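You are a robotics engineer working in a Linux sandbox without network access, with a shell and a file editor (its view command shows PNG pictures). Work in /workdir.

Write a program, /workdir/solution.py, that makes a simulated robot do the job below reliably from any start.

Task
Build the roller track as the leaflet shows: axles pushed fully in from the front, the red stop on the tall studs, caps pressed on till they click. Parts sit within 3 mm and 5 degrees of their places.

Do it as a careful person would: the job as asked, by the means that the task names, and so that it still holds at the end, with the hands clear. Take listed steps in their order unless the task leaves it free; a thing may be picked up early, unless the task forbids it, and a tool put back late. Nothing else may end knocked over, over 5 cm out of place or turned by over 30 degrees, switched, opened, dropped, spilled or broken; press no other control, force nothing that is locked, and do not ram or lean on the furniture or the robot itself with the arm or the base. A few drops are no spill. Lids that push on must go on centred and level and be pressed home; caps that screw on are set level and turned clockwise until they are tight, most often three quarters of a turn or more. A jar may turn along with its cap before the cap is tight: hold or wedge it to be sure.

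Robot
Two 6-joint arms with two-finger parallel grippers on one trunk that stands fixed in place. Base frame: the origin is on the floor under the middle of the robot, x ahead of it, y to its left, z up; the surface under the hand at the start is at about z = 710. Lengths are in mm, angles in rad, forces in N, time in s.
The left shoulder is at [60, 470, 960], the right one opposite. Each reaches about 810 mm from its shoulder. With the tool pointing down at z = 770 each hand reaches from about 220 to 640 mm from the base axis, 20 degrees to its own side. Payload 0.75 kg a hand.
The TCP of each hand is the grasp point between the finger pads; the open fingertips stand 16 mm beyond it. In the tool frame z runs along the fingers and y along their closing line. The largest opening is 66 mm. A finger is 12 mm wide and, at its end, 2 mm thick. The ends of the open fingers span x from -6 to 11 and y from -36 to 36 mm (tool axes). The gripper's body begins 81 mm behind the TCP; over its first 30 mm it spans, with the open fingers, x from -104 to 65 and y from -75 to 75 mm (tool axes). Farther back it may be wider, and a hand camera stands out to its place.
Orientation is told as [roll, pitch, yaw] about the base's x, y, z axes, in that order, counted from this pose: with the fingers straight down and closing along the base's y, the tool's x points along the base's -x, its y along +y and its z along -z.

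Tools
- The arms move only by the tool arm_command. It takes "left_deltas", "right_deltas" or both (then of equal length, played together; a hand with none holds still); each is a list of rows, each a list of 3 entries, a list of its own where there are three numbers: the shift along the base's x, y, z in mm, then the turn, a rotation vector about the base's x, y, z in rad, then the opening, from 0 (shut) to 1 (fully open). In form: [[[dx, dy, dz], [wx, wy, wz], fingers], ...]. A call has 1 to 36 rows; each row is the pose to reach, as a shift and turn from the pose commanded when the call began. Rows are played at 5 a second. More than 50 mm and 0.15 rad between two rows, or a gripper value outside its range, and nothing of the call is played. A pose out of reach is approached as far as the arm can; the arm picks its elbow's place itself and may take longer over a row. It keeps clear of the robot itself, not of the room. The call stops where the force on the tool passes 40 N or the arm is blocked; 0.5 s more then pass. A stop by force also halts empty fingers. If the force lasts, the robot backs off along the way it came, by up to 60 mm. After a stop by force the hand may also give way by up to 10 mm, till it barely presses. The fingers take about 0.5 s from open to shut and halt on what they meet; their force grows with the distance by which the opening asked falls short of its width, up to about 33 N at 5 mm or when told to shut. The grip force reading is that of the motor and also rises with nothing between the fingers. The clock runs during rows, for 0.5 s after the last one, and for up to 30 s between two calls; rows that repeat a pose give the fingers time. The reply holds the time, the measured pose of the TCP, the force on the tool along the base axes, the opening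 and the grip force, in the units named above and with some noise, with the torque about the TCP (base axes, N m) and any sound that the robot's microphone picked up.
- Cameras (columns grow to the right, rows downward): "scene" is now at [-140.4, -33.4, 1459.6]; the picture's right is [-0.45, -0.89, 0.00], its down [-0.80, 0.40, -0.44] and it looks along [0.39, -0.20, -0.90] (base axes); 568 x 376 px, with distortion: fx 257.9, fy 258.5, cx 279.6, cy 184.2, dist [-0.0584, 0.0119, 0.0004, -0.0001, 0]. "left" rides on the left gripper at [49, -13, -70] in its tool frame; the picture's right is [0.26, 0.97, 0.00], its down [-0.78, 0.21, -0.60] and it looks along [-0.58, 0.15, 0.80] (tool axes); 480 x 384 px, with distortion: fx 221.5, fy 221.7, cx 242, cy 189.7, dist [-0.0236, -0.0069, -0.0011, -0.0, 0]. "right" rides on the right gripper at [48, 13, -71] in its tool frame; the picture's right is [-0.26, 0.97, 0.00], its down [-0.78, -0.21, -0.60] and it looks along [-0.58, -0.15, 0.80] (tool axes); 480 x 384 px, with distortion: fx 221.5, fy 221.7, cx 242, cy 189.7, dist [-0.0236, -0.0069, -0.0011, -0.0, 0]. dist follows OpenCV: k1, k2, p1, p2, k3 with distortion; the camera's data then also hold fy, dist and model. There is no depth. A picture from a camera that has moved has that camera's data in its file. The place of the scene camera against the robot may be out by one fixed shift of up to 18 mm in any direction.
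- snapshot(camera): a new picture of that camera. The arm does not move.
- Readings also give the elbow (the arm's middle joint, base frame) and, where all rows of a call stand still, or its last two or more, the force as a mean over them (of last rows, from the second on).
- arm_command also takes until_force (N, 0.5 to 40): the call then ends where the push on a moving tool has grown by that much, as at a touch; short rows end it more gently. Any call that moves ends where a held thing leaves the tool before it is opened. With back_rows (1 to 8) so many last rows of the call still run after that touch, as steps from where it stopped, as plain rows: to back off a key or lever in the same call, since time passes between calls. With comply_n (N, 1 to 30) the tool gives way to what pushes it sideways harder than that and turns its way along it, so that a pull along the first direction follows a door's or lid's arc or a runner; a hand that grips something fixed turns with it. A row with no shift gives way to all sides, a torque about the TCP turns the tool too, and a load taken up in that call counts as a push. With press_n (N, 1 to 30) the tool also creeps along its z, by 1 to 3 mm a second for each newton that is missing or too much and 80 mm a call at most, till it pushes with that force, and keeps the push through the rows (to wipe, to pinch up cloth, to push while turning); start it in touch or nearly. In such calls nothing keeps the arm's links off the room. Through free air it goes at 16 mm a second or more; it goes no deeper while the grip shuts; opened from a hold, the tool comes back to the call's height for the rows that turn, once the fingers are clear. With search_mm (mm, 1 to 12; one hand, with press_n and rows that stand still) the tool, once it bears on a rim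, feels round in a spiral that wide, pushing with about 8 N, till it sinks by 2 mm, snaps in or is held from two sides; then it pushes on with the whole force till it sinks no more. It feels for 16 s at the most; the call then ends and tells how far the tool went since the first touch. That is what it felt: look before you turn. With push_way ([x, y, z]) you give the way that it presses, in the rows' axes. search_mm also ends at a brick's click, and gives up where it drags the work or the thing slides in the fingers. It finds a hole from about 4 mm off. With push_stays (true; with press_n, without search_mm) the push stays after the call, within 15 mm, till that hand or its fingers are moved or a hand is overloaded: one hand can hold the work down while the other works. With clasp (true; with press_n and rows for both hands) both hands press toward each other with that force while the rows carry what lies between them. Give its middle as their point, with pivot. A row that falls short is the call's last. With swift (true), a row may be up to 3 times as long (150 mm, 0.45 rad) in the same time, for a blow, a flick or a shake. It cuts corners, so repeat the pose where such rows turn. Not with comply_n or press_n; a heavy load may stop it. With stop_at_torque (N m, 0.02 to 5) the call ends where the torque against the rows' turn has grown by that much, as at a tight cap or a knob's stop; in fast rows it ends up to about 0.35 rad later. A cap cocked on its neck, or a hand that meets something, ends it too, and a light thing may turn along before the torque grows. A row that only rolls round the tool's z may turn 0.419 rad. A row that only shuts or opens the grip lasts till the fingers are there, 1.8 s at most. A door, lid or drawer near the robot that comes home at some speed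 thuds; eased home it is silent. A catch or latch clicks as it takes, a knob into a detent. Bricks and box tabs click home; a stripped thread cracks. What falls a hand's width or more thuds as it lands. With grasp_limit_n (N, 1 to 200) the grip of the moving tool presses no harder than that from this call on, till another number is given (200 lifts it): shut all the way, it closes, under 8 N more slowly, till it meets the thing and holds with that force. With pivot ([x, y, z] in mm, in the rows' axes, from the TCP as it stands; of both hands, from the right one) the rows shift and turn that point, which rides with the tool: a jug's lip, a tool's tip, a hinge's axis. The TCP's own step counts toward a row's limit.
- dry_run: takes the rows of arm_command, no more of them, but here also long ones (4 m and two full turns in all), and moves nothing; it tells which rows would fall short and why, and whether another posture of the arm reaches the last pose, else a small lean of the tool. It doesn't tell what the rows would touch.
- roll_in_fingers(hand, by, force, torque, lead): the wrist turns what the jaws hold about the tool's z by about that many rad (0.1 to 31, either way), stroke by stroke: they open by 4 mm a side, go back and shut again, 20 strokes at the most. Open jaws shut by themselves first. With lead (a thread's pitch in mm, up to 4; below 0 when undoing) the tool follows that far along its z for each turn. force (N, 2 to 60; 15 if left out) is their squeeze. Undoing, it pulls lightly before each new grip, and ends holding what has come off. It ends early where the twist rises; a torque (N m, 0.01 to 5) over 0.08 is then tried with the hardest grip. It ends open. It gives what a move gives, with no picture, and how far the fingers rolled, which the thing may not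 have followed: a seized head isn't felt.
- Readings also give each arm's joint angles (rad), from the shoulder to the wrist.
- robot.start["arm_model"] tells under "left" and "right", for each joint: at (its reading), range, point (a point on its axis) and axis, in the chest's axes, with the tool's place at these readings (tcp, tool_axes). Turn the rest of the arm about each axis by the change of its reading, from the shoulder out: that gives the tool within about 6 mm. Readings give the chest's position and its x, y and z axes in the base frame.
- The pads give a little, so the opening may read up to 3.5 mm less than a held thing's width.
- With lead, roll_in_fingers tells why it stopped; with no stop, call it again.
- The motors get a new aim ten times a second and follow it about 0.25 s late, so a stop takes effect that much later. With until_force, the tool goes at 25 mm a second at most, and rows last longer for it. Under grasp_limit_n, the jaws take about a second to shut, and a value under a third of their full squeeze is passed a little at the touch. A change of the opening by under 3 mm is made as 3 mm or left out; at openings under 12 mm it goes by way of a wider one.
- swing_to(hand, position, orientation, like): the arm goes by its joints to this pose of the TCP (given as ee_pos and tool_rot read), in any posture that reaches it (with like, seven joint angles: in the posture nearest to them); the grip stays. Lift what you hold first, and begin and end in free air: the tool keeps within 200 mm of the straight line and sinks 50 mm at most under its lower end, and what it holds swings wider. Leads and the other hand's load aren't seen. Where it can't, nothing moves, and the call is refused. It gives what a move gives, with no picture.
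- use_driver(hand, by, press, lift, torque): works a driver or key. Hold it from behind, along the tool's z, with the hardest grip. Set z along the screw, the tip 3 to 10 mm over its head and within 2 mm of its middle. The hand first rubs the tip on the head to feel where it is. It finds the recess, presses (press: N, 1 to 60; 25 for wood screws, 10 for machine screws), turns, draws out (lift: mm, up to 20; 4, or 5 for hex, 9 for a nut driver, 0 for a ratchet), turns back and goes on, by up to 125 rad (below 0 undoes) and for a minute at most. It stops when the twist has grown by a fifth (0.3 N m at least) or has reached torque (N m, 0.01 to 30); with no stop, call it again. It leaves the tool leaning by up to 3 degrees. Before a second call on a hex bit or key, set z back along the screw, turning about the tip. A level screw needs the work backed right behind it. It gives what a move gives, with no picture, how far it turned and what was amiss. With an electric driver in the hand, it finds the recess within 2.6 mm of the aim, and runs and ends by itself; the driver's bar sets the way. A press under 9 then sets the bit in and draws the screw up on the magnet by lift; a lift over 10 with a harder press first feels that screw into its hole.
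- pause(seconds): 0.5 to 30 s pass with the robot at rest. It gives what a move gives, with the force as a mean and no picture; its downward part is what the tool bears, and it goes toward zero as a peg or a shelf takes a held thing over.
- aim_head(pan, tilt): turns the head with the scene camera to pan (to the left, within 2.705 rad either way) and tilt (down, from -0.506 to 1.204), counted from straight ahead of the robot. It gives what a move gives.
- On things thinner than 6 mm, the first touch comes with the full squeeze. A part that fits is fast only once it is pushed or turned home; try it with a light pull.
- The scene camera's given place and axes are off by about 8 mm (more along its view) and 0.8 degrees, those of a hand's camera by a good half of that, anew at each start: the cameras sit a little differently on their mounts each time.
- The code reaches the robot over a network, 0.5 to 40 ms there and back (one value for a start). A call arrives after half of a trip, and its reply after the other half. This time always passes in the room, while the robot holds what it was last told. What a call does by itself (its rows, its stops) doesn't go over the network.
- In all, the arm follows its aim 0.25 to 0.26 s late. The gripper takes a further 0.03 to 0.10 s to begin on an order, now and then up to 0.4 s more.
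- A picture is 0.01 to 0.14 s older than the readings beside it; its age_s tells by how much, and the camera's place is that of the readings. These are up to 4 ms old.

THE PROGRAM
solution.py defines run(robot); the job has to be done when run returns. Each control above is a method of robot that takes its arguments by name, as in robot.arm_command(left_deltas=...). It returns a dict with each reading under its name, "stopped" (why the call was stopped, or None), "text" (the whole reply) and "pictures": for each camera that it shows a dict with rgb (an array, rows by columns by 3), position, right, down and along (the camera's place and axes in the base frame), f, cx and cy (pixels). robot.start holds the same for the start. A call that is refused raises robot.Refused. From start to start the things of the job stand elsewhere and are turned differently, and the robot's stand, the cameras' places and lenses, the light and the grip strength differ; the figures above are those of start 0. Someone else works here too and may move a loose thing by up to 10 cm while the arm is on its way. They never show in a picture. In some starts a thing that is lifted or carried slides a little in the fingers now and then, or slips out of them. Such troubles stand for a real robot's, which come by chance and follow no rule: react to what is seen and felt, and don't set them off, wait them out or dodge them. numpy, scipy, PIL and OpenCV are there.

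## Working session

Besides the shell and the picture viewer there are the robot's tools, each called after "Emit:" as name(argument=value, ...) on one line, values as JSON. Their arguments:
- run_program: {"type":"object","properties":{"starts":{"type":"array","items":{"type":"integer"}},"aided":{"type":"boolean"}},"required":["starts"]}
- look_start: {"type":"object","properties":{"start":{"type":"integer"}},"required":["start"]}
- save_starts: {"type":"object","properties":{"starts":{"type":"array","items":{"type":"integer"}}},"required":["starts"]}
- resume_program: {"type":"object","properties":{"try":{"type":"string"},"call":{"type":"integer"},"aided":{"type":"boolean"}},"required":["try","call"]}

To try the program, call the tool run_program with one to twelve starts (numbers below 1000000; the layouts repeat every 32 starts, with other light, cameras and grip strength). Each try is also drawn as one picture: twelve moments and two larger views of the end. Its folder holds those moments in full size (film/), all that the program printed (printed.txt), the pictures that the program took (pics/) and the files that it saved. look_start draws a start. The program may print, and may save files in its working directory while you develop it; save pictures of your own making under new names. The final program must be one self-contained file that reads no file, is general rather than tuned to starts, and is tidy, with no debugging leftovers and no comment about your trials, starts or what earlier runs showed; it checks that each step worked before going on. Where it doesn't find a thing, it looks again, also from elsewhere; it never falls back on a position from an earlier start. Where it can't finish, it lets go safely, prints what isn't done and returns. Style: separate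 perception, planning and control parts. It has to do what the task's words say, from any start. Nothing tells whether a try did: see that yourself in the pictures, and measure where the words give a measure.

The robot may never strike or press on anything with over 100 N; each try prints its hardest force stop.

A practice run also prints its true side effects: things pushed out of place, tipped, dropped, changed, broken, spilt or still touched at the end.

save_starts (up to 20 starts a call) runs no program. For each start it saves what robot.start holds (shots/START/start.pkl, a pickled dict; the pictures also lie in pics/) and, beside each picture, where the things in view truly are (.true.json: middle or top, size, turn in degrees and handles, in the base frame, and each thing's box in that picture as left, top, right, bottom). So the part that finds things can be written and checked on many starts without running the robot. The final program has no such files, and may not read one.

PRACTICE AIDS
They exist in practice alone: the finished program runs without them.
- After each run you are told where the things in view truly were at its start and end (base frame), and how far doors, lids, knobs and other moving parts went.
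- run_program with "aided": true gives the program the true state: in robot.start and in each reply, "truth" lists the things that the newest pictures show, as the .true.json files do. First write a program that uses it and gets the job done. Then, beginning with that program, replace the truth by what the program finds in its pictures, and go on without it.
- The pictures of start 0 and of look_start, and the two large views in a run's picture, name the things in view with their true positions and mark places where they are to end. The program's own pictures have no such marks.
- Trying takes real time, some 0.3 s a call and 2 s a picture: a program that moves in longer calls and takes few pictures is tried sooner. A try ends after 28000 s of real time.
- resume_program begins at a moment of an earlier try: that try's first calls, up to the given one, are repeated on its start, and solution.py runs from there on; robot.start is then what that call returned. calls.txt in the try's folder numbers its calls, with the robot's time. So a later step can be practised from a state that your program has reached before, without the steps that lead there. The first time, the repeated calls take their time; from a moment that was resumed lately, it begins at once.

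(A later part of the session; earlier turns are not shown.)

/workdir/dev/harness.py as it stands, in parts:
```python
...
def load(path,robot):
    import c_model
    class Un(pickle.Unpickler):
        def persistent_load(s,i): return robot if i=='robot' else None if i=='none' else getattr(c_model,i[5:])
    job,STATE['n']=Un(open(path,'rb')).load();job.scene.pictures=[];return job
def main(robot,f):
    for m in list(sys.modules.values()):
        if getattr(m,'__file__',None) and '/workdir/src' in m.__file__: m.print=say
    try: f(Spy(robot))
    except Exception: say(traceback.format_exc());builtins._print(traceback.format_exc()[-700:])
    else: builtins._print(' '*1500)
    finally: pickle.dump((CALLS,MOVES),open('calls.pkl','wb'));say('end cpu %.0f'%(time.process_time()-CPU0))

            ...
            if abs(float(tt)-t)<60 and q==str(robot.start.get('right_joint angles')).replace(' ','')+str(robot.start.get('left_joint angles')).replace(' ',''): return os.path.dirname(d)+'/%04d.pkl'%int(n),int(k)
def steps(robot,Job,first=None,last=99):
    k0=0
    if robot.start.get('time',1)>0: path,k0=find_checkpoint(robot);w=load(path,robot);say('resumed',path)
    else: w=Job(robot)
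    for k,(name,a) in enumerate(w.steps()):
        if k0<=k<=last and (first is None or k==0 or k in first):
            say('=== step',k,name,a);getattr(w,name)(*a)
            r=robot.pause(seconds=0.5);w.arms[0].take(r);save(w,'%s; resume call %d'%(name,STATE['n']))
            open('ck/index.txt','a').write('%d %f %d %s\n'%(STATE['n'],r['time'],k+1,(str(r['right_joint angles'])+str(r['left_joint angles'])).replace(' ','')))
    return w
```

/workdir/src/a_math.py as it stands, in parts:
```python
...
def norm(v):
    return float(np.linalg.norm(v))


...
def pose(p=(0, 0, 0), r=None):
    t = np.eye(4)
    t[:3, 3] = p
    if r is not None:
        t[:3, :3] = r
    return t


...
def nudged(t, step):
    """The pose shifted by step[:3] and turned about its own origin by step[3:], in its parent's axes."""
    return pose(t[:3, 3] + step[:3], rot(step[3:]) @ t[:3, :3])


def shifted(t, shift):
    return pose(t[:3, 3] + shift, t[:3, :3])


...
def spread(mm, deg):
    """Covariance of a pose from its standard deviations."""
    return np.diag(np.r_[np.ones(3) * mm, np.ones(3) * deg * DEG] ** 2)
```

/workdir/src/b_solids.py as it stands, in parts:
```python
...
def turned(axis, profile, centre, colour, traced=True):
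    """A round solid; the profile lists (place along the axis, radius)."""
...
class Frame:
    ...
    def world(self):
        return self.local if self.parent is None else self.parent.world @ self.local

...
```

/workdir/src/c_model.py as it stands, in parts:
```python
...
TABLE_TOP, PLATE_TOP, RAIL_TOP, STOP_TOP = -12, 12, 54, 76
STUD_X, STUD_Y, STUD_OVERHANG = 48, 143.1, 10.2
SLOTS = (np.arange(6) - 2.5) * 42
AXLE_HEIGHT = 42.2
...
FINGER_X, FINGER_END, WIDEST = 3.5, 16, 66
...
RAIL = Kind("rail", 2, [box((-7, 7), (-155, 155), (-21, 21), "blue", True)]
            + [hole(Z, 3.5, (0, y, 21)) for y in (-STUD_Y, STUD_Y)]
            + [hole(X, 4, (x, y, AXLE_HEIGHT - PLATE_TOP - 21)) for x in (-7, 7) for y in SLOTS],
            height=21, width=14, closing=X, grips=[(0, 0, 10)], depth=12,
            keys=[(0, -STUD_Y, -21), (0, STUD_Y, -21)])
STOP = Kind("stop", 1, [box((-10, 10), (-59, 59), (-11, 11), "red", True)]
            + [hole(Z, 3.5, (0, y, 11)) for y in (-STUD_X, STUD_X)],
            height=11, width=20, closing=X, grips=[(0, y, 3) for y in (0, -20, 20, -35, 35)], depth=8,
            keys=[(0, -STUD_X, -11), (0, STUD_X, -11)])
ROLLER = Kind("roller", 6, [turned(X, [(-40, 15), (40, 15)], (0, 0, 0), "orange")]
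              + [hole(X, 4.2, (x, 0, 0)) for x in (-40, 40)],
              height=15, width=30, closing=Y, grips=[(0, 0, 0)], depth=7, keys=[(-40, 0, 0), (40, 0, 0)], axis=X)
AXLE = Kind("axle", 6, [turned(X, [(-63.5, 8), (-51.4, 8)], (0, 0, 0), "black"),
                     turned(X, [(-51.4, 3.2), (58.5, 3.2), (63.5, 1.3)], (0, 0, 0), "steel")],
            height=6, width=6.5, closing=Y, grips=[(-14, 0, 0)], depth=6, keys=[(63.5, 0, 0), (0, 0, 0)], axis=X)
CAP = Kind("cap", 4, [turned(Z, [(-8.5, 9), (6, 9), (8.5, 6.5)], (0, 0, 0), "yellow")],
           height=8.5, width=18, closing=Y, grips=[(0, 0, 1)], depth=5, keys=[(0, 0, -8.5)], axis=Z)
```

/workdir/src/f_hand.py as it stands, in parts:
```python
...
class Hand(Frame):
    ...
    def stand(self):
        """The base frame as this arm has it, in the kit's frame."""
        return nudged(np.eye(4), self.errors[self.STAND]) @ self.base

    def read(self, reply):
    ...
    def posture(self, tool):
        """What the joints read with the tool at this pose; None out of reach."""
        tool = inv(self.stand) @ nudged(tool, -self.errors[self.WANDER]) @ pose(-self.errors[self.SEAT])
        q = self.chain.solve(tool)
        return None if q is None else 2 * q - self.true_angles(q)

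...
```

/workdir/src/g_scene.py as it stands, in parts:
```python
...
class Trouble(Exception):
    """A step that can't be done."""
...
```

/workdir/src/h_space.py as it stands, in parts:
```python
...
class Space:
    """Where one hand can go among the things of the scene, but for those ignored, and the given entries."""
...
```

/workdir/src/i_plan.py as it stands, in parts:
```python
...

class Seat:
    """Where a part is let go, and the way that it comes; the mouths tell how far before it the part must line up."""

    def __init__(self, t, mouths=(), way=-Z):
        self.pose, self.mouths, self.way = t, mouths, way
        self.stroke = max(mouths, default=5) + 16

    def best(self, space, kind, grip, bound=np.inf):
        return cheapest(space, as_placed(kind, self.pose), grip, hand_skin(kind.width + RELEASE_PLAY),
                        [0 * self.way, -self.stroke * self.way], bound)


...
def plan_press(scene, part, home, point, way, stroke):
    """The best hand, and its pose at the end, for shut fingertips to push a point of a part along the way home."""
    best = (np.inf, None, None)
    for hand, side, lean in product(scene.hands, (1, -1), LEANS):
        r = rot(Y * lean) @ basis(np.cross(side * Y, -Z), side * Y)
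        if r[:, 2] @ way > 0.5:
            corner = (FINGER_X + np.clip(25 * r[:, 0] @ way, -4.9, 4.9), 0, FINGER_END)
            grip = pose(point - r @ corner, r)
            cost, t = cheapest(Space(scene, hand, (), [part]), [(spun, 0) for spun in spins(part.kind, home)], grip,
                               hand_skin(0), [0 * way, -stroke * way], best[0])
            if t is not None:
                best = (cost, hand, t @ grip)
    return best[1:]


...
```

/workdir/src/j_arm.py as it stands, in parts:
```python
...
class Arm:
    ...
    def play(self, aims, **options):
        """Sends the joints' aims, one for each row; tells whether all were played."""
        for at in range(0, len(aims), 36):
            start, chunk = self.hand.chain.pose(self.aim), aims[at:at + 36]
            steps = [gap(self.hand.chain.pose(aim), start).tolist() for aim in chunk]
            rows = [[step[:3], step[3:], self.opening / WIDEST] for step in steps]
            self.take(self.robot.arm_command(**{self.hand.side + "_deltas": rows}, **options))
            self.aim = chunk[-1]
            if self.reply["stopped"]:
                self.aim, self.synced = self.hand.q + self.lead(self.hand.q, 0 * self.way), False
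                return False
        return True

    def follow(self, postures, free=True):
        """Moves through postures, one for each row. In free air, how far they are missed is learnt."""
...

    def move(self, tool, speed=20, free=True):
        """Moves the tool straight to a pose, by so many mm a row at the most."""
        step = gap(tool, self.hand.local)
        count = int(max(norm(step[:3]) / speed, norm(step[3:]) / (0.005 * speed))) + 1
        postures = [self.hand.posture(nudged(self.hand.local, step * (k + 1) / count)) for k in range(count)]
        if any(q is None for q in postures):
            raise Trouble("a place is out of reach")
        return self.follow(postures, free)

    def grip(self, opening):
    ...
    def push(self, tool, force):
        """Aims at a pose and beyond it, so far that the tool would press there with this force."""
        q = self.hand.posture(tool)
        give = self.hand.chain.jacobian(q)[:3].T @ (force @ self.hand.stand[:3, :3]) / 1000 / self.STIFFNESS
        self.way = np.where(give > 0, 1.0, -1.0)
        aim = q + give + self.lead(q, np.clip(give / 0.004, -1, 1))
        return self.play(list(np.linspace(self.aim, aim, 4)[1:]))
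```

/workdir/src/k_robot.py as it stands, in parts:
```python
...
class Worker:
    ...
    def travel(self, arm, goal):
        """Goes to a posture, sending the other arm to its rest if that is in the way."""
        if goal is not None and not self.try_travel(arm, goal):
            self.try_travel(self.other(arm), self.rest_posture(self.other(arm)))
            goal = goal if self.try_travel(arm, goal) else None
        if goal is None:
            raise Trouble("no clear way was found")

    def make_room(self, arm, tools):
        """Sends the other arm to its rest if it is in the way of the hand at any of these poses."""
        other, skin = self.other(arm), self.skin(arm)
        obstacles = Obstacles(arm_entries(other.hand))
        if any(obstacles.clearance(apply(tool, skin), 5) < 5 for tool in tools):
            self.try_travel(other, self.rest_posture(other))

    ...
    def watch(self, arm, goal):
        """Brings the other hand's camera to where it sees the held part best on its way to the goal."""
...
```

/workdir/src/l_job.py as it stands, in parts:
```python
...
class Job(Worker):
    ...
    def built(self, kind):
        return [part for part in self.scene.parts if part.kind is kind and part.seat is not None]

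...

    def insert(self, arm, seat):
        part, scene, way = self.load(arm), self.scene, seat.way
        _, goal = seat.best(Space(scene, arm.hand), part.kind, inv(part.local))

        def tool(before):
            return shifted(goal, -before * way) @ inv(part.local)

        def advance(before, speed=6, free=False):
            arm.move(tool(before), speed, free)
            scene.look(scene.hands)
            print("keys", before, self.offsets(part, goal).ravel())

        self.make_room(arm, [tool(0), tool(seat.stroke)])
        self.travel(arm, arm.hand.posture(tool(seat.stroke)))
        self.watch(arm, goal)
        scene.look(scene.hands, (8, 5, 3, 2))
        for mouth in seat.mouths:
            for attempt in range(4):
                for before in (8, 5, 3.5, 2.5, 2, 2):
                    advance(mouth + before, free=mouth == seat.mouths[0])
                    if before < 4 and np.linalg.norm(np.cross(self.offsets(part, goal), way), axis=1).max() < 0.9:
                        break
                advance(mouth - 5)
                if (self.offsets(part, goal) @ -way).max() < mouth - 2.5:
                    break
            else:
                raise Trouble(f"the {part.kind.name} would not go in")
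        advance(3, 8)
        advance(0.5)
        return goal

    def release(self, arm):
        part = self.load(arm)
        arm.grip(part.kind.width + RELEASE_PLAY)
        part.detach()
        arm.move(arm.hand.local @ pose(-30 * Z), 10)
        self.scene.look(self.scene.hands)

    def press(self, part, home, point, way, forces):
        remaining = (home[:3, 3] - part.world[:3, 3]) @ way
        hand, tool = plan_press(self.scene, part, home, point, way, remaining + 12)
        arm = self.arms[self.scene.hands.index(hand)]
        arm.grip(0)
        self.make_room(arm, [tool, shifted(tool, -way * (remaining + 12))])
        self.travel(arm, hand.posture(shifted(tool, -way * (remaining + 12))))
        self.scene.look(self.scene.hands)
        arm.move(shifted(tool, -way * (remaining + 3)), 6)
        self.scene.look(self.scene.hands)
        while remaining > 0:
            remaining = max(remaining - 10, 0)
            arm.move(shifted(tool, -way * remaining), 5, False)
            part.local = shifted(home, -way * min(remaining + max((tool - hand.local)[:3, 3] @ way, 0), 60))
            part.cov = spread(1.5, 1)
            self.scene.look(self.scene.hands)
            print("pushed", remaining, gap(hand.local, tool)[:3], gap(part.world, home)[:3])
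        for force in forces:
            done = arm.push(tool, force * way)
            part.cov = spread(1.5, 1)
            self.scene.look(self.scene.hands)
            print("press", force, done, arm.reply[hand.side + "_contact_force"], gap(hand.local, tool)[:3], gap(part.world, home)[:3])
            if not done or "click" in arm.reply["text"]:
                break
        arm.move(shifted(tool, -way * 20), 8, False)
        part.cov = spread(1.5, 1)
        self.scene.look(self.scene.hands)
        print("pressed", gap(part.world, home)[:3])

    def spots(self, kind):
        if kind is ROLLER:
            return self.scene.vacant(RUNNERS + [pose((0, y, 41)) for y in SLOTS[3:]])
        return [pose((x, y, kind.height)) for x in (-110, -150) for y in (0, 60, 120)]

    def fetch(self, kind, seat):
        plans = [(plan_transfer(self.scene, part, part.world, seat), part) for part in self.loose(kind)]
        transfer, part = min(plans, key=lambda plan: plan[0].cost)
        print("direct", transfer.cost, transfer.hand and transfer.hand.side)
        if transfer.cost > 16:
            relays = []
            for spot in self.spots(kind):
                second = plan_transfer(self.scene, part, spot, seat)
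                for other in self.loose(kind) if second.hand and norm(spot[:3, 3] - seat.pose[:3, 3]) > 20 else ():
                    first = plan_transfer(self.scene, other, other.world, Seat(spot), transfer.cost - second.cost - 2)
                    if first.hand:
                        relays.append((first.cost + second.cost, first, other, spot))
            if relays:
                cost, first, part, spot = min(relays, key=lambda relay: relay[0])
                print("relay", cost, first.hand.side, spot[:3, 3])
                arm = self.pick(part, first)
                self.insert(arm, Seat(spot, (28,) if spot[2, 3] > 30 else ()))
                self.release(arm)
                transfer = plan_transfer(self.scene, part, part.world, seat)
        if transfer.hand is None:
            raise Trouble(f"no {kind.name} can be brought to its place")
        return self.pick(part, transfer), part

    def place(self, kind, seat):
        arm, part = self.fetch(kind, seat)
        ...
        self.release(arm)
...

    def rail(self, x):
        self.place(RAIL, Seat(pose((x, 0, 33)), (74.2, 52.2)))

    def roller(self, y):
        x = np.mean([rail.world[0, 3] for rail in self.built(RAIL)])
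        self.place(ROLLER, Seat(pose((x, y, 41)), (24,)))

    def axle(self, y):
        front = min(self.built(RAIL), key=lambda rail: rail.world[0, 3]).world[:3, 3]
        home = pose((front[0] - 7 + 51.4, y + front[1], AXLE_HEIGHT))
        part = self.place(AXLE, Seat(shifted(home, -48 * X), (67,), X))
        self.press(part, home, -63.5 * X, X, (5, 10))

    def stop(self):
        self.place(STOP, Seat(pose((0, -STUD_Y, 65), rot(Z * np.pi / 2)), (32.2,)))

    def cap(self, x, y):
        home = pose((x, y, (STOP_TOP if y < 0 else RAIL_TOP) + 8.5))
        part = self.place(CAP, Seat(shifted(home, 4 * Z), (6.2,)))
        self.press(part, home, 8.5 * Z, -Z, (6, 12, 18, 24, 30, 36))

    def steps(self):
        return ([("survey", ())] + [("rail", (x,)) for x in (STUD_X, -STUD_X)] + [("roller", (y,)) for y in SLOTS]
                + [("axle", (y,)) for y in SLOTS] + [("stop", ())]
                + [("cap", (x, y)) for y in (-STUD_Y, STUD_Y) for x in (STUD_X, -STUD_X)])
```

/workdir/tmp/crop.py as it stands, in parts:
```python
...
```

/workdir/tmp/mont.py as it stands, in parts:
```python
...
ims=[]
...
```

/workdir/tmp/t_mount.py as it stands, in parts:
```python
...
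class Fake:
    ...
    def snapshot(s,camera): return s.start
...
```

```bash
cd /workdir; ls runs/013_start12/pics | tail -6; python tmp/mont.py tmp/m.png 0.9 1 0 runs/013_start10/fit/0494.jpg runs/013_start10/fit/0497.jpg; grep -n "keys 62\|keys 70.5" runs/013_start2/log.txt; awk '/=== step 9 /,0' runs/013_start2/log.txt | grep -v ' look ' | cut -c1-200 | head -40
```

```text
764_right.json
764_right.png
766_right.json
766_right.png
768_right.json
768_right.png
428: 425  428.4 keys 70.5 [-69.8  -1.4  -1.7 -69.8  -1.3  -1.2]
440: 437  432.6 keys 62 [-63.3   0.   -0.6 -63.3  -0.2  -0. ]
 398  381.6 === step 9 axle (np.float64(-105.0),)
 398  381.6 direct 6.214287850141766 right
 401  395.0   move r 44 miss [ 1.   1.7  0.6 -0.1 -0.1  0. ] q [ 5.4 -0.4 -2.3 -1.3  0.   6.2] F [1.7, 0.3, 2.5] w 65.9
 403  396.1   move r 2 miss [-0.4  2.  -1.   0.   0.2  0.2] q [ 5.3  3.1 -1.1 -0.8  1.3  2.2] F [1.3, -0.3, 2.8] w 65.9
 405  397.4   move r 3 miss [-1.9  0.9 -0.1 -0.1 -0.2 -0.2] q [ 1.9 -5.2 11.5  4.6 -9.8 -1.1] F [1.3, -1.1, 2.5] w 22.1
 407  398.3   move r 1 miss [ 0.4  0.2  1.5  0.1 -0.3  0.2] q [-0.6 -4.1  1.1  3.6  1.  -7.6] F [-4.3, 0.4, 1.3] w 22.1
 410  400.7   move r 3 miss [-0.8 -1.1  0.3 -0.3  0.3 -0.1] q [  0.1  -1.   -0.9 -11.7   4.1  12.4] F [3.7, -0.8, -4.4] w 6.7
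 413  419.2   move r 82 miss [ 0.2 -0.4  2.7 -0.2 -0.  -0.2] q [  1.6 -10.4  -1.7  -8.5  14.   12. ] F [-2.5, -2.4, 1.6] w 6.7
 414  425.1   move l 23 miss [ 1.2  0.9 -1.1  0.  -0.3  0.2] q [-0.7 -0.3  4.8 -6.2 -7.3  3.3] F [0.6, -1.8, 1.9] w 65.9
 417  426.4   move r 2 miss [-0.   0.1  0.6  0.  -0.1  0.2] q [ 0.8 -2.5  0.5 -0.8  1.  -1.8] F [-3.1, -1.0, 1.7] w 6.7
 419  426.4 keys 75 [-76.2   0.4  -1.  -76.2  -0.1  -0.3]
 420  427.4   move r 1 miss [ 0.  -0.1 -0.8 -0.2  0.4 -0. ] q [-0.6  6.  -4.7  0.7  5.6 -1.1] F [-3.1, -0.4, 2.6] w 6.7
 422  427.4 keys 72 [-71.8  -0.2  -1.8 -71.8  -0.2  -1.2]
 423  428.4   move r 1 miss [ 0.4 -1.3 -0.8 -0.3  0.1  0. ] q [ -1.5   4.   -1.8 -10.8   1.6   8.2] F [3.6, 1.5, -3.7] w 6.7
 425  428.4 keys 70.5 [-69.8  -1.4  -1.7 -69.8  -1.3  -1.2]
 426  429.4   move r 1 miss [ 0.  -0.2 -1.2 -0.1 -0.1 -0. ] q [ 1.   4.5  0.8 -5.6 -5.8  6.2] F [4.3, 1.8, -3.7] w 6.7
 428  429.4 keys 69.5 [-69.5  -0.5  -1.6 -69.5  -0.5  -1.5]
 429  430.4   move r 1 miss [-1.4 -0.7 -0.8 -0.1  0.1  0.2] q [ 1.1  0.7  4.4 -2.7 -3.3  0.8] F [2.8, 2.5, -4.6] w 6.7
 431  430.4 keys 69 [-70.3  -0.3  -1.1 -70.3  -0.5  -0.7]
 432  431.4   move r 1 miss [-0.2 -0.8  0.1 -0.1 -0.   0.2] q [-1.5 -1.4  2.1 -2.4 -0.9 -3.3] F [4.3, 1.4, -3.8] w 6.7
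 434  431.4 keys 69 [-69.1  -0.3  -0.  -69.1  -0.4   0.1]
 435  432.6   move r 2 miss [-1.8 -0.4 -0.6  0.1  0.4  0.4] q [ -2.2   0.4   3.4  11.6   0.7 -19.3] F [-3.6, -1.6, 0.3] w 6.7
 437  432.6 keys 62 [-63.3   0.   -0.6 -63.3  -0.2  -0. ]
 438  435.2   move r 8 miss [-0.8 -0.2 -0.5 -0.2  0.4  0.3] q [ 0.6  3.  -3.  -1.1  8.1 -3. ] F [-4.3, -0.8, 1.2] w 6.7
 440  435.2 keys 3 [-4.6  0.7 -1.2 -4.6  0.1 -0.6]
 441  436.4   move r 1 miss [ 0.1  0.2 -1.  -0.   0.1  0.2] q [ 0.5  3.9 -1.4  0.1 -1.3 -2.4] F [-4.1, -0.4, 2.0] w 6.7
 443  436.4 keys 0.5 [-0.1  0.1 -1.4 -0.1  0.1 -1.2]
 445  439.0   move r 4 miss [-0.7 -0.3  1.  -0.   0.2 -0.2] q [-0.7 -3.4  0.4  1.6  5.7  1. ] F [-1.0, 0.2, -3.8] w 13.8
 447  439.0 placed axle [ 0.4 -0.7 -1.6  0.4 -0.1 -0.8]
 447  439.0 Traceback (most recent call last):
  File "/workdir/dev/harness.py", line 70, in main
    try: f(Spy(robot))
         ~^^^^^^^^^^^^
  File "solution.py", line 4, in <lambda>
    def run(robot): main(robot,lambda r:steps(r,Job))
                                        ~~~~~^^^^^^^
  File "/workdir/dev/harness.py", line 94, in steps
    say('=== step',k,name,a);getattr(w,name)(*a)
                             ~~~~~~~~~~~~~~~^^^^
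  File "/workdir/src/l_job.py", line 130, in axle
```

View /workdir/tmp/m.png

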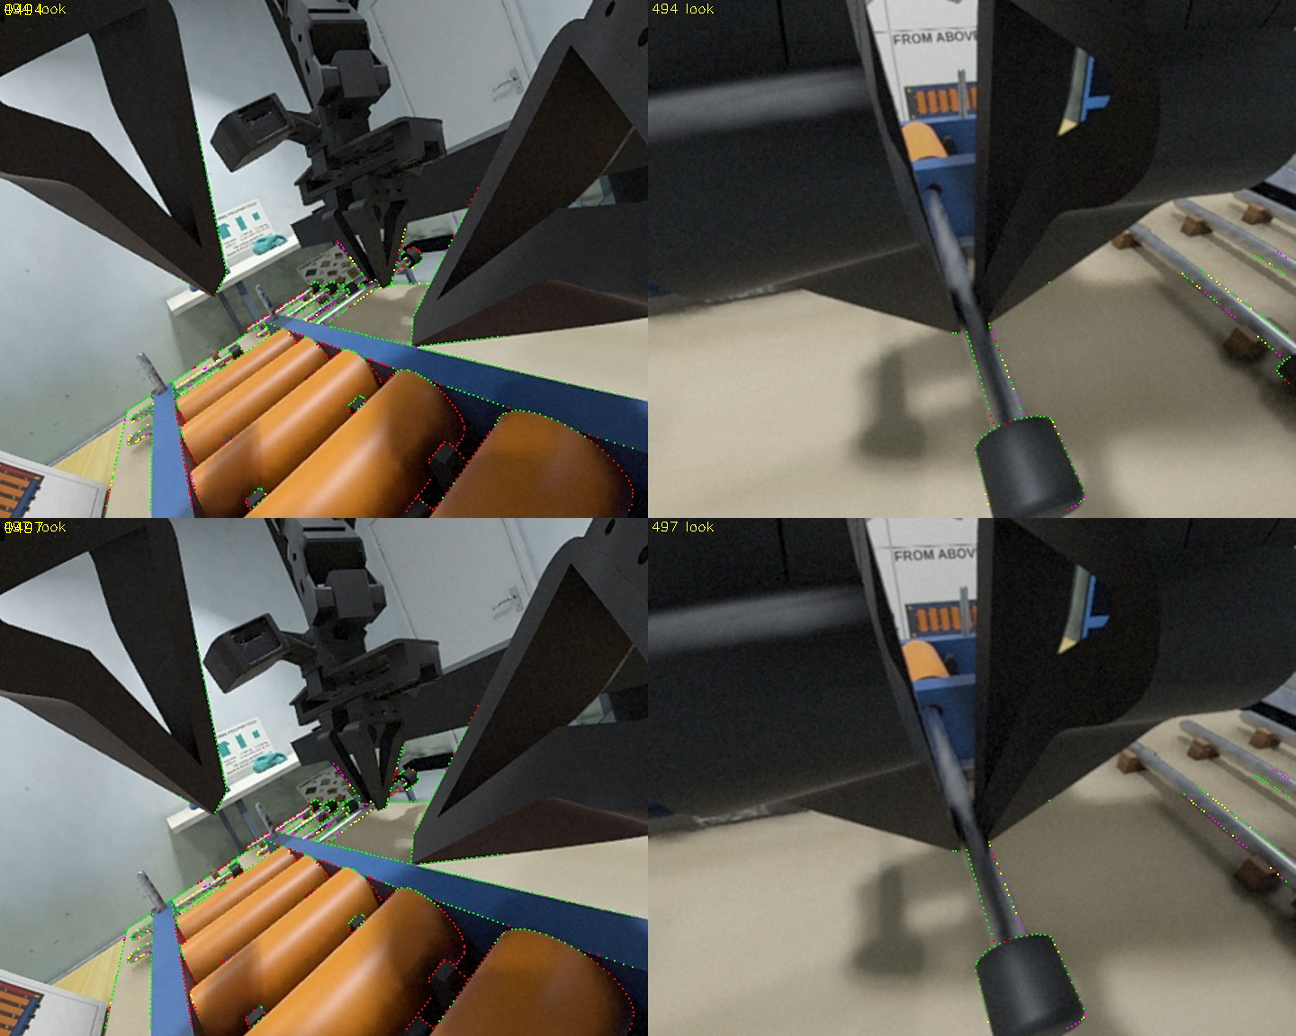

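```bash
cd /workdir; ls runs/013_start10/pics/*.png | tail -30 | tr '\n' ' '; cat runs/013_start10/pics/$(ls runs/013_start10/pics | grep json | tail -1)
```

```text
runs/013_start10/pics/521_left.png runs/013_start10/pics/522_right.png runs/013_start10/pics/524_left.png runs/013_start10/pics/525_right.png runs/013_start10/pics/527_left.png runs/013_start10/pics/528_right.png runs/013_start10/pics/530_left.png runs/013_start10/pics/531_right.png runs/013_start10/pics/533_left.png runs/013_start10/pics/534_right.png runs/013_start10/pics/536_left.png runs/013_start10/pics/537_right.png runs/013_start10/pics/539_left.png runs/013_start10/pics/540_right.png runs/013_start10/pics/542_left.png runs/013_start10/pics/543_right.png runs/013_start10/pics/545_left.png runs/013_start10/pics/546_right.png runs/013_start10/pics/548_left.png runs/013_start10/pics/549_right.png runs/013_start10/pics/551_left.png runs/013_start10/pics/552_right.png runs/013_start10/pics/554_left.png runs/013_start10/pics/555_right.png runs/013_start10/pics/557_left.png runs/013_start10/pics/558_right.png runs/013_start10/pics/560_left.png runs/013_start10/pics/561_right.png runs/013_start10/pics/563_left.png runs/013_start10/pics/564_right.png {"position": [274.6, -142.8, 827.0], "right": [0.2011, 0.9775, -0.0645], "down": [0.5932, -0.0691, 0.8021], "along": [0.7796, -0.1995, -0.5937], "f": 221.5, "cx": 242.0, "cy": 189.7, "fy": 221.7, "dist": [-0.0236, -0.0069, -0.0011, -0.0, 0], "model": "radial", "age_s": 0.038}
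```

```bash
cd /workdir; P=runs/013_start10/pics; python tmp/crop.py tmp/m.png 6 4 $P/516_right.png:185,115,245,185 $P/522_right.png:185,115,245,185 $P/525_right.png:185,115,245,185 $P/531_right.png:185,115,245,185 $P/534_right.png:185,115,245,185 $P/552_right.png:185,115,245,185 $P/561_right.png:185,115,245,185 $P/564_right.png:185,115,245,185
```

```text
(no output)
```

View /workdir/tmp/m.png

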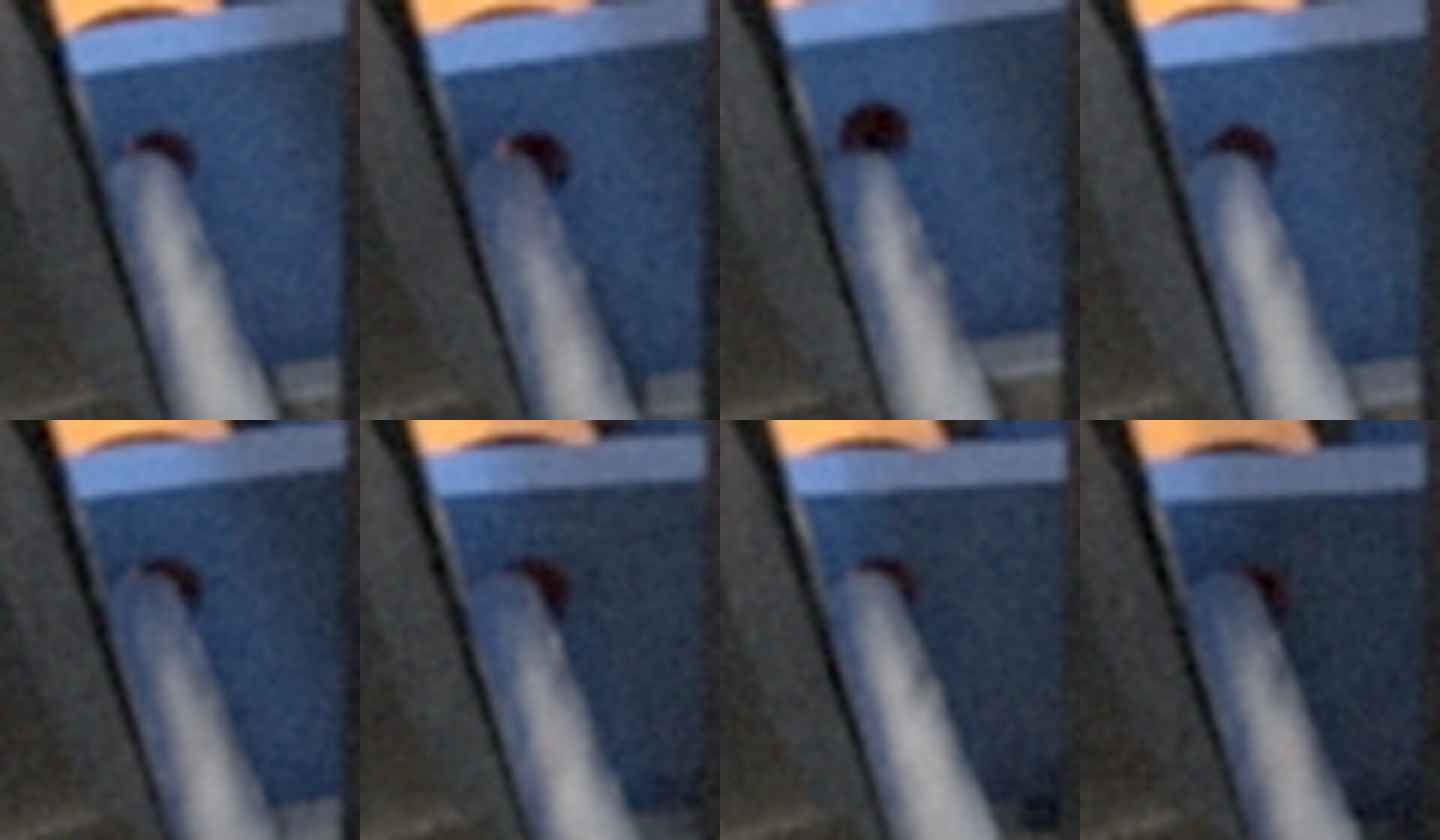

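```bash
cd /workdir; for d in runs/013*; do echo $d $(stat -c %y $d/solution.py | cut -c12-19) $(stat -c %y $d/ck/0022.pkl 2>/dev/null| cut -c12-19) $(stat -c %y $d/log.txt | cut -c12-19) $(tail -1 $d/log.txt); done; du -sh runs; df -h /workdir | tail -1; ps aux --sort=-rss | head -5 | cut -c1-150
cat > solution.py <<'E'
import sys;sys.path[:0]=['/workdir/src','/workdir/dev']
def run(robot):
    r=robot.snapshot(camera='scene')
    for t in r['truth']: print(t['name'][:12],t['centre'],t['yaw'],t['tilt'],t['foot_top_z'],file=open('t.txt','a'))
    print(' '*1500)
E
```

```text
runs/013_start0 00:37:04 00:38:00 00:43:24 277 244.8 end cpu 46
runs/013_start10 00:37:04 00:38:00 00:49:40 527 476.9 end cpu 98
runs/013_start12 00:37:04 00:37:59 00:57:22 725 650.1 end cpu 122
runs/013_start2 00:37:04 00:38:00 00:48:47 447 439.0 end cpu 72
914M	runs
/dev/vda        252G  2.5G   79G   4% /
USER       PID %CPU %MEM    VSZ   RSS TTY      STAT START   TIME COMMAND
root         1  0.3  0.3  65296 13328 ?        S<Ll Dec27   0:28 /process_api --firecracker-init --addr 0.0.0.0:2024 --max-ws-buffer-size 32768 --bloc
agent      446  0.0  0.1   5948  4916 ?        Ss   Dec27   0:00 bash /dev/fd/3
agent     3584  0.0  0.1   7112  4236 ?        R    01:04   0:00 ps aux --sort=-rss
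```

Emit:
resume_program(try="runs/013_start12", call=526, aided=true)

```text
start 12: the program ran to its end; ended at 493 s after 1 calls; force stops 0; side effects: none; picture: runs/014_start12/film.png
truly, at the start (base frame, mm): blue side rail middle [308.0, -155.0, 743.0], turned -90.0 degrees; blue side rail middle [356.0, -155.0, 743.0], turned -90.0 degrees; orange roller middle [339.0, 161.0, 737.0], turned -90.0 degrees; headed axle middle [354.0, -370.0, 734.0], turned -90.0 degrees; orange roller middle [339.0, 103.0, 737.0], turned -90.0 degrees; headed axle middle [354.0, -420.0, 734.0], turned -90.0 degrees; orange roller middle [339.0, 45.0, 737.0], turned -90.0 degrees; headed axle middle [354.0, -470.0, 734.0], turned -90.0 degrees; orange roller middle [451.0, 161.0, 737.0], turned -90.0 degrees; headed axle middle [506.0, -370.0, 734.0], turned -90.0 degrees; orange roller middle [451.0, 103.0, 737.0], turned -90.0 degrees; headed axle middle [506.0, -420.0, 734.0], turned -90.0 degrees; orange roller middle [451.0, 45.0, 737.0], turned -90.0 degrees; headed axle middle [506.0, -470.0, 734.0], turned -90.0 degrees; red end stop middle [571.0, -155.0, 733.0], turned -90.0 degrees; yellow stud cap middle [549.0, 165.0, 730.0], turned -90.0 degrees
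truly, at the end (base frame, mm): blue side rail middle [516.0, -155.0, 755.0], turned 90.0 degrees; blue side rail middle [421.0, -155.0, 755.0], turned -90.0 degrees; orange roller middle [469.0, -175.0, 763.0], turned -90.0 degrees; headed axle middle [354.0, -370.0, 734.0], turned -90.0 degrees; orange roller middle [468.0, -217.0, 763.0], turned -90.0 degrees; headed axle middle [354.0, -420.0, 734.0], turned -90.0 degrees; orange roller middle [469.0, -260.0, 763.0], turned -90.0 degrees; headed axle middle [354.0, -470.0, 734.0], turned -90.0 degrees; orange roller middle [468.0, -134.0, 763.0], turned -91.0 degrees; headed axle middle [506.0, -370.0, 734.0], turned -90.0 degrees; orange roller middle [469.0, -91.0, 762.0], turned -90.0 degrees; headed axle middle [506.0, -420.0, 734.0], turned -90.0 degrees; orange roller middle [469.0, -51.0, 763.0], turned -90.0 degrees; headed axle middle [415.0, -260.0, 764.0], turned -90.0 degrees; red end stop middle [572.0, -155.0, 733.0], turned -90.0 degrees; yellow stud cap middle [549.0, 165.0, 730.0], turned -90.0 degrees
```

```bash
cd /workdir; awk '/=== step 5 /,0' runs/013_start0/log.txt | cut -c1-215 | head -64; ls runs/013_start0/fit | tail -12 | tr '\n' ' '
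```

```text
 238  208.0 === step 5 roller (np.float64(-21.0),)
 238  208.0 direct 6.758960803689802 right
 240  214.2   move r 13 miss [-0.1 -1.3 -1.8 -0.3 -0.2  0.1] q [ 0.5 -2.1 10.4 -5.6 -7.2  0.8] F [-7.3, -8.0, -0.1] w 65.9
 241  214.2 look 0.16s kit 728/0.72 r [ 0.2 -0.   0.6 -0.  -0.2 -0. ]
 242  215.3   move r 2 miss [ 2.2  1.9  2.4  0.6 -0.5 -0.1] q [-0.7 -3.5 -1.4  1.  -9.4  0.4] F [-3.7, -3.5, 2.2] w 65.9
 243  215.3 look 0.13s kit 593/0.75 r [-0.  -0.7 -0.3 -0.1  0.   0.1]
 244  216.6   move r 3 miss [ 1.1 -1.3 -0.9  0.  -0.  -0.2] q [-3.1 -0.   3.1  0.4 -3.8  0.6] F [-1.3, -0.8, 1.6] w 45.9
 245  216.6 look 0.11s kit 490/0.69 r [ 0.2  0.4 -0.5  0.1 -0.  -0.1]
 246  217.4   move r 1 miss [-1.7 -1.7 -4.2 -0.4  0.6 -0.3] q [-0.9  8.2 -2.   2.7  6.2  2.8] F [-5.1, -5.8, 1.7] w 45.9
 247  217.4 look 0.11s kit 508/0.73 r [-0.1 -0.1  0.4 -0.  -0.  -0. ]
 249  220.1   move r 3 miss [-0.8  0.7  1.9  0.2  0.   0.3] q [ 0.8 -6.6  6.7  3.1 -3.1 -5.2] F [7.6, 7.5, -2.4] w 28.1
 250  223.7   move r 14 miss [ 2.2  0.3  1.7  0.1 -0.3 -0.1] q [-1.3 -0.2 -6.7 -1.2  1.6  1.1] F [0.4, 1.0, 1.7] w 28.1
 251  231.8   move l 33 miss [-0.5 -0.2 -2.3  0.3  0.2 -0. ] q [  0.5   6.6  -9.1  15.    5.2 -15.2] F [-0.6, 0.2, 2.9] w 66.1
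 253  231.8 look 0.33s kit 1385/0.68 l [-0.1 -0.4  1.4 -0.5 -0.2 -0.2] r [-0.3 -0.1 -0.9 -0.1 -0.   0.1] roller [-0.2 -0.1 -0.3 -0.1  0.1  0. ] 106/0.48
 254  233.1   move r 2 miss [ 0.1 -0.9 -0.4  0.1 -0.1  0.1] q [-1.6 -1.4  4.2 -0.8 -4.9 -1.2] F [1.3, 0.6, 1.9] w 28.1
 256  233.1 look 0.24s kit 1367/0.70 l [ 0.   0.2 -0.8  0.1  0.   0. ] r [ 0.5  0.1  0.7 -0.  -0.1  0. ] roller [ 0.2 -0.  -0.1 -0.   0.3  0.1] 98/0.46
 256  233.1 keys 32 [ 0.5 -0.7 32.6  0.5 -0.8 32.3]
 257  234.1   move r 1 miss [ 0.1 -0.1 -0.   0.1  0.  -0.1] q [-0.7 -0.1 -0.   1.2 -0.6 -0.1] F [0.7, 0.2, 1.4] w 28.1
 259  234.1 look 0.24s kit 1356/0.69 l [-0.1  0.2 -0.4  0.   0.  -0. ] r [-0.1 -0.2 -0.2  0.   0.  -0. ] roller [-0.  -0.   0.1  0.  -0.1  0. ] 103/0.43
 259  234.1 keys 29 [ 0.1 -0.2 28.7  0.1 -0.4 28.7]
 260  235.2   move r 1 miss [-0.5 -0.6 -0.6 -0.   0.2 -0.1] q [-1.   0.8  1.   1.1  0.9  0.1] F [-1.9, -1.2, 2.5] w 28.1
 262  235.2 look 0.24s kit 1228/0.69 l [ 0.1 -0.1  0.6 -0.1 -0.1 -0. ] r [ 0.1  0.1  0.5 -0.  -0.   0. ] roller [-0. -0. -0. -0.  0.  0.] 92/0.52
 262  235.2 keys 27.5 [-0.4 -0.4 27.5 -0.4 -0.6 27.3]
 263  236.4   move r 2 miss [ 0.4 -0.7  1.7 -0.1  0.  -0.1] q [-1.  -2.2 -1.9 -1.2  5.6  0.6] F [0.1, -1.5, 4.2] w 27.7
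 265  236.4 look 0.23s kit 1233/0.71 l [-0.2  0.1 -0.4  0.   0.1  0. ] r [ 0.1  0.2 -0.4  0.  -0.   0.1] roller [ 1.3 -0.1 -0.  -0.3  1.7 -0.1] 81/0.36
 265  236.4 keys 19 [-0.9 -0.3 21.5 -0.9 -0.9 19.2]
 266  237.8   move r 3 miss [-0.1  1.   8.6 -0.1  0.2  0.4] q [  2.3 -14.4  -6.4   3.1  23.4 -12.1] F [-6.4, -1.5, 16.3] w 27.4
 268  237.8 look 0.24s kit 1186/0.65 l [-0.  -0.1  0.4 -0.1 -0.  -0. ] r [-0.5 -0.3 -0.1 -0.2 -0.  -0.1] roller [-0.3  0.   0.   0.  -0.1  0. ] 66/0.03
 268  237.8 keys 3 [-0.4  0.5 11.6 -0.4  0.8 11.4]
 269  239.0   move r 2 miss [-0.1  0.2 10.6 -0.4  0.   0.3] q [  2.9 -19.3  -3.9  -2.3  26.7  -7.2] F [-9.1, -2.9, 19.3] w 27.4
 271  239.0 look 0.23s kit 1199/0.65 l [-0.2  0.  -0.1  0.   0.1 -0. ] r [-0.3  0.4 -0.   0.  -0.   0.1] roller [ 0.1 -0.   0.   0.   0.   0. ] 64/0.02
 271  239.0 keys 0.5 [-0.5  0.3 11.1 -0.5  0.8 11.1]
 273  241.3   move r 4 miss [ 0.4 -0.3  1.6 -0.1  0.2  0. ] q [-1.4 -0.1 -6.2  2.2  9.5 -5.3] F [0.4, -1.0, -3.7] w 37.3
 275  241.3 look 0.26s kit 1516/0.63 l [ 0.3  0.1 -0.   0.   0.   0. ] r [ 0.5 -0.  -0.2  0.1 -0.   0. ]
 275  241.3 placed roller [-1.6 -1.7  0.7 -1.6 -2.5 -0.7]
 276  242.7 == checkpoint roller; resume call 276 cpu 45
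 276  242.7 === step 6 roller (np.float64(21.0),)
 276  242.7 direct 6.499104957253986 right
 277  244.8 Traceback (most recent call last):
  File "/workdir/dev/harness.py", line 70, in main
    try: f(Spy(robot))
         ~^^^^^^^^^^^^
  File "solution.py", line 4, in <lambda>
    def run(robot): main(robot,lambda r:steps(r,Job))
                                        ~~~~~^^^^^^^
  File "/workdir/dev/harness.py", line 94, in steps
    say('=== step',k,name,a);getattr(w,name)(*a)
                             ~~~~~~~~~~~~~~~^^^^
  File "/workdir/src/l_job.py", line 124, in roller
    self.place(ROLLER, Seat(pose((x, y, 41)), (24,)))
    ~~~~~~~~~~^^^^^^^^^^^^^^^^^^^^^^^^^^^^^^^^^^^^^^^
  File "/workdir/src/l_job.py", line 112, in place
    arm, part = self.fetch(kind, seat)
                ~~~~~~~~~~^^^^^^^^^^^^
  File "/workdir/src/l_job.py", line 109, in fetch
    return self.pick(part, transfer), part
           ~~~~~~~~~^^^^^^^^^^^^^^^^
  File "/workdir/src/k_robot.py", line 101, in pick
    self.make_room(arm, [tool(0), tool(30)])
    ~~~~~~~~~~~~~~^^^^^^^^^^^^^^^^^^^^^^^^^^
  File "/workdir/src/k_robot.py", line 57, in make_room
    self.try_travel(other, self.rest_posture(other))
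    ~~~~~~~~~~~~~~~^^^^^^^^^^^^^^^^^^^^^^^^^^^^^^^^^
  File "/workdir/src/k_robot.py", line 40, in try_travel
0241.jpg 0243.jpg 0245.jpg 0247.jpg 0253.jpg 0256.jpg 0259.jpg 0262.jpg 0265.jpg 0268.jpg 0271.jpg 0275.jpg 
```

```bash
cd /workdir
python - <<'E'
import re
def sub(f,a,b,n=1):
    s=open(f).read();assert a in s,(f,a);open(f,'w').write(s.replace(a,b,n))
sub('src/c_model.py','''                     turned(X, [(-51.4, 3.2), (58.5, 3.2), (63.5, 1.3)], (0, 0, 0), "steel")],
            height=6, width=6.5, closing=Y, grips=[(-14, 0, 0)], depth=6,''','''                        turned(X, [(-51.4, 3.2), (60.5, 3.2), (62.5, 2.3), (63.5, 0.8)], (0, 0, 0), "steel")],
            height=6, width=16, closing=Y, grips=[(-59, 0, 0)], depth=6,''')
sub('src/j_arm.py','''        """Sends the joints' aims, one for each row; tells whether all were played."""
        for at in range(0, len(aims), 36):
            start, chunk = self.hand.chain.pose(self.aim), aims[at:at + 36]
''','''        """Sends the joints' aims, one for each row unless they lie far apart; tells whether all were played."""
        fine = []
        for before, aim in zip([self.aim] + aims, aims):
            step = gap(self.hand.chain.pose(aim), self.hand.chain.pose(before))
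            fine += list(np.linspace(before, aim, int(max(norm(step[:3]) / 44, norm(step[3:]) / 0.135)) + 2)[1:])
        for at in range(0, len(fine), 36):
            start, chunk = self.hand.chain.pose(self.aim), fine[at:at + 36]
''')
sub('src/j_arm.py','''    def move(self, tool, speed=20, free=True):
        """Moves the tool straight to a pose, by so many mm a row at the most."""
        step = gap(tool, self.hand.local)
        count = int(max(norm(step[:3]) / speed, norm(step[3:]) / (0.005 * speed))) + 1
        postures = [self.hand.posture(nudged(self.hand.local, step * (k + 1) / count)) for k in range(count)]
        if any(q is None for q in postures):
            raise Trouble("a place is out of reach")
        return self.follow(postures, free)
''','''    def line(self, tool, shares):
        """The postures at these shares of the straight way to a pose."""
        step = gap(tool, self.hand.local)
        postures = [self.hand.posture(nudged(self.hand.local, step * share)) for share in shares]
        if any(q is None for q in postures):
            raise Trouble("a place is out of reach")
        return np.array(postures)

    def move(self, tool, speed=20, free=True):
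        """Moves the tool straight to a pose, by so many mm a row at the most."""
        step = gap(tool, self.hand.local)
        count = int(max(norm(step[:3]) / speed, norm(step[3:]) / (0.005 * speed))) + 1
        return self.follow(self.line(tool, np.arange(1, count + 1) / count), free)

    def sway(self, way, mouth):
        """Two joint steps that move the points at a mouth by 1 mm across the way. They spare the sticky shoulder."""
        hand, across = self.hand, np.linalg.svd([way])[2][1:].T
        jacobian = np.kron(np.eye(2), hand.stand[:3, :3]) @ hand.chain.jacobian(hand.q)
        rows = [(np.eye(3) - 0.7 * np.outer(way, way)) @ (jacobian[:3] + np.cross(jacobian[3:].T, point - hand.local[:3, 3]).T)
                for point in np.array(mouth.points + mouth.pivots)]
        wanted = np.vstack([across] * len(mouth.points) + [0 * across] * (len(mouth.pivots) + 2))
        return np.linalg.lstsq(np.vstack(rows + [np.diag([25, 3000, 25, 15, 15, 15])]), wanted, rcond=None)[0].T

    def feel(self, tool, way, mouth, radius):
        """Moves the tool slowly to a pose, circling at first, so that what it holds slips off the rim of a mouth."""
        rows = np.arange(1, 21)
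        angles, radii = rows * np.pi / 3, radius * np.interp(rows, (0, 2, 16, 18), (0, 1, 1, 0))
        circles = (radii * [np.cos(angles), np.sin(angles)]).T @ self.sway(way, mouth)
        return self.follow(self.line(tool, np.interp(rows, (0, 3, 17, 20), (0, 0.25, 0.75, 1))) + circles, False)
''')
sub('src/i_plan.py','''class Seat:
    """Where a part is let go, and the way that it comes; the mouths tell how far before it the part must line up."""

    def __init__(self, t, mouths=(), way=-Z):
        self.pose, self.mouths, self.way = t, mouths, way
        self.stroke = max(mouths, default=5) + 16
''','''# A narrow opening that a part meets so far before its seat, at these points, while it is held at the pivots.
Mouth = namedtuple("Mouth", "before points pivots", defaults=[[]])


class Seat:
    """Where a part is let go, the mouths that it passes, in their order, and the way that it comes."""

    def __init__(self, t, mouths=(), way=-Z):
        self.pose, self.mouths, self.way = t, mouths, way
        self.stroke = (mouths[0].before if mouths else 5) + 14
''')
sub('src/i_plan.py','''        if r[:, 2] @ way > 0.5:
            corner = (FINGER_X + np.clip(25 * r[:, 0] @ way, -4.9, 4.9), 0, FINGER_END)
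            grip = pose(point - r @ corner, r)''','''        if r[:, 2] @ way > 0.25:
            corner = (FINGER_X + np.clip(25 * r[:, 0] @ way, -4.9, 4.9), 0, FINGER_END)
            grip = pose(point - r @ corner, r)''')
s=open('src/l_job.py').read()
a=s.index('    def insert(');b=s.index('    def release(')
s=s[:a]+'''    def insert(self, arm, seat):
        part, scene, way = self.load(arm), self.scene, seat.way
        _, goal = seat.best(Space(scene, arm.hand), part.kind, inv(part.local))

        def tool(before):
            return shifted(goal, -before * way) @ inv(part.local)

        def look(before):
            scene.look(scene.hands)
            offsets = self.offsets(part, goal)
            print("keys", before, offsets.ravel())
            return (offsets @ -way).max() - before, np.linalg.norm(np.cross(offsets, way), axis=1).max()

        self.make_room(arm, [tool(0), tool(seat.stroke)])
        self.travel(arm, arm.hand.posture(tool(seat.stroke)))
        self.watch(arm, goal)
        scene.look(scene.hands, (8, 5, 3, 2))
        for mouth in seat.mouths:
            first = mouth is seat.mouths[0]
            for attempt in range(5):
                for before in (7, 3, 3, 3) if first else (3,):
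                    arm.move(tool(mouth.before + before), 6 if first else 10, first)
                    lag, aside = look(mouth.before + before)
                    if before < 4 and aside < 1.6 and abs(lag) < 2:
                        break
                deep = mouth.before - 6.5
                arm.feel(tool(deep), way, mouth, 1.5 + 0.5 * min(attempt, 2))
                if look(deep)[0] < 2.8:
                    break
            else:
                raise Trouble(f"the {part.kind.name} would not go in")
        for before in (3, 0.5):
            if before < (self.offsets(part, goal) @ -way).max() - 1:
                arm.move(tool(before), 8, False)
                look(before)
        return goal

'''+s[b:]
a=s.index('    def press(');b=s.index('    def spots(')
s=s[:a]+'''    def press(self, part, home, point, way, forces):
        remaining = (home[:3, 3] - part.world[:3, 3]) @ way
        hand, tool = plan_press(self.scene, part, home, point, way, remaining + 12)
        arm = self.arms[self.scene.hands.index(hand)]
        arm.grip(0)
        self.make_room(arm, [tool, shifted(tool, -way * (remaining + 12))])
        self.travel(arm, hand.posture(shifted(tool, -way * (remaining + 12))))
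        self.scene.look(self.scene.hands)
        arm.move(shifted(tool, -way * (remaining + 3)), 6)
        self.scene.look(self.scene.hands)
        arm.move(tool, 4, False)
        for force in (0,) + forces:
            done = not force or arm.push(tool, force * way)
            part.local = shifted(home, -way * np.clip((tool - hand.local)[:3, 3] @ way, 0, remaining))
            part.cov = spread(1.5, 1)
            self.scene.look(self.scene.hands)
            print("press", force, done, arm.reply[hand.side + "_contact_force"], gap(hand.local, tool)[:3], gap(part.world, home)[:3])
            if not done or "click" in arm.reply["text"]:
                break
        arm.move(shifted(tool, -way * 20), 8, False)
        part.cov = spread(1.5, 1)
        self.scene.look(self.scene.hands)
        print("pressed", gap(part.world, home)[:3])

'''+s[b:]
s=s.replace('Seat(spot, (28,) if spot[2, 3] > 30 else ())','self.cradle(spot[1, 3]) if spot[2, 3] > 30 else Seat(spot)')
a=s.index('    def rail(');b=s.index('    def steps(')
s=s[:a]+'''    def rail(self, x):
        tall, short = (x, -STUD_Y, 80), (x, STUD_Y, 60)
        self.place(RAIL, Seat(pose((x, 0, 33)), [Mouth(74.2, [tall, short]), Mouth(52.2, [short], [tall])]))

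    def cradle(self, y):
        x = np.mean([rail.world[0, 3] for rail in self.built(RAIL)])
        return Seat(pose((x, y, 40.7)), [Mouth(28.3, [(-40, y, RAIL_TOP), (40, y, RAIL_TOP)])])

    def roller(self, y):
        self.place(ROLLER, self.cradle(y))

    def axle(self, y):
        front = min(self.built(RAIL), key=lambda rail: rail.world[0, 3]).world[:3, 3]
        home = pose((front[0] - 7 + 51.4, y + front[1], AXLE_HEIGHT - 0.4))
        near, far = (-STUD_X, y, AXLE_HEIGHT), (41, y, AXLE_HEIGHT)
        mouths = [Mouth(105, [near]), Mouth(90, [near]), Mouth(9, [far], [near])]
        part = self.place(AXLE, Seat(shifted(home, -10 * X), mouths, X))
        self.press(part, home, np.array([-63.5, 0, -3]), X, (5, 10))

    def stop(self):
        studs = [(x, -STUD_Y, 80) for x in (-STUD_X, STUD_X)]
        self.place(STOP, Seat(pose((0, -STUD_Y, 65), rot(Z * np.pi / 2)), [Mouth(32.2, studs)]))

    def cap(self, x, y):
        home = pose((x, y, (STOP_TOP if y < 0 else RAIL_TOP) + 8.5))
        part = self.place(CAP, Seat(shifted(home, 4 * Z), [Mouth(6.2, [home[:3, 3]])]))
        self.press(part, home, 8.5 * Z, -Z, (6, 12, 18, 24, 30, 36))

'''+s[b:]
open('src/l_job.py','w').write(s)
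E
cat > solution.py <<'E'
import sys;sys.path[:0]=['/workdir/src','/workdir/dev']
from harness import *
from l_job import *
def f(r):
    w=steps(r,Job,last=-1)
    for p in w.scene.parts: p.solids=p.kind.solids
    for y in SLOTS[:2]: w.axle(y)
def run(robot): main(robot,f)
E
```

```text
(no output)
```

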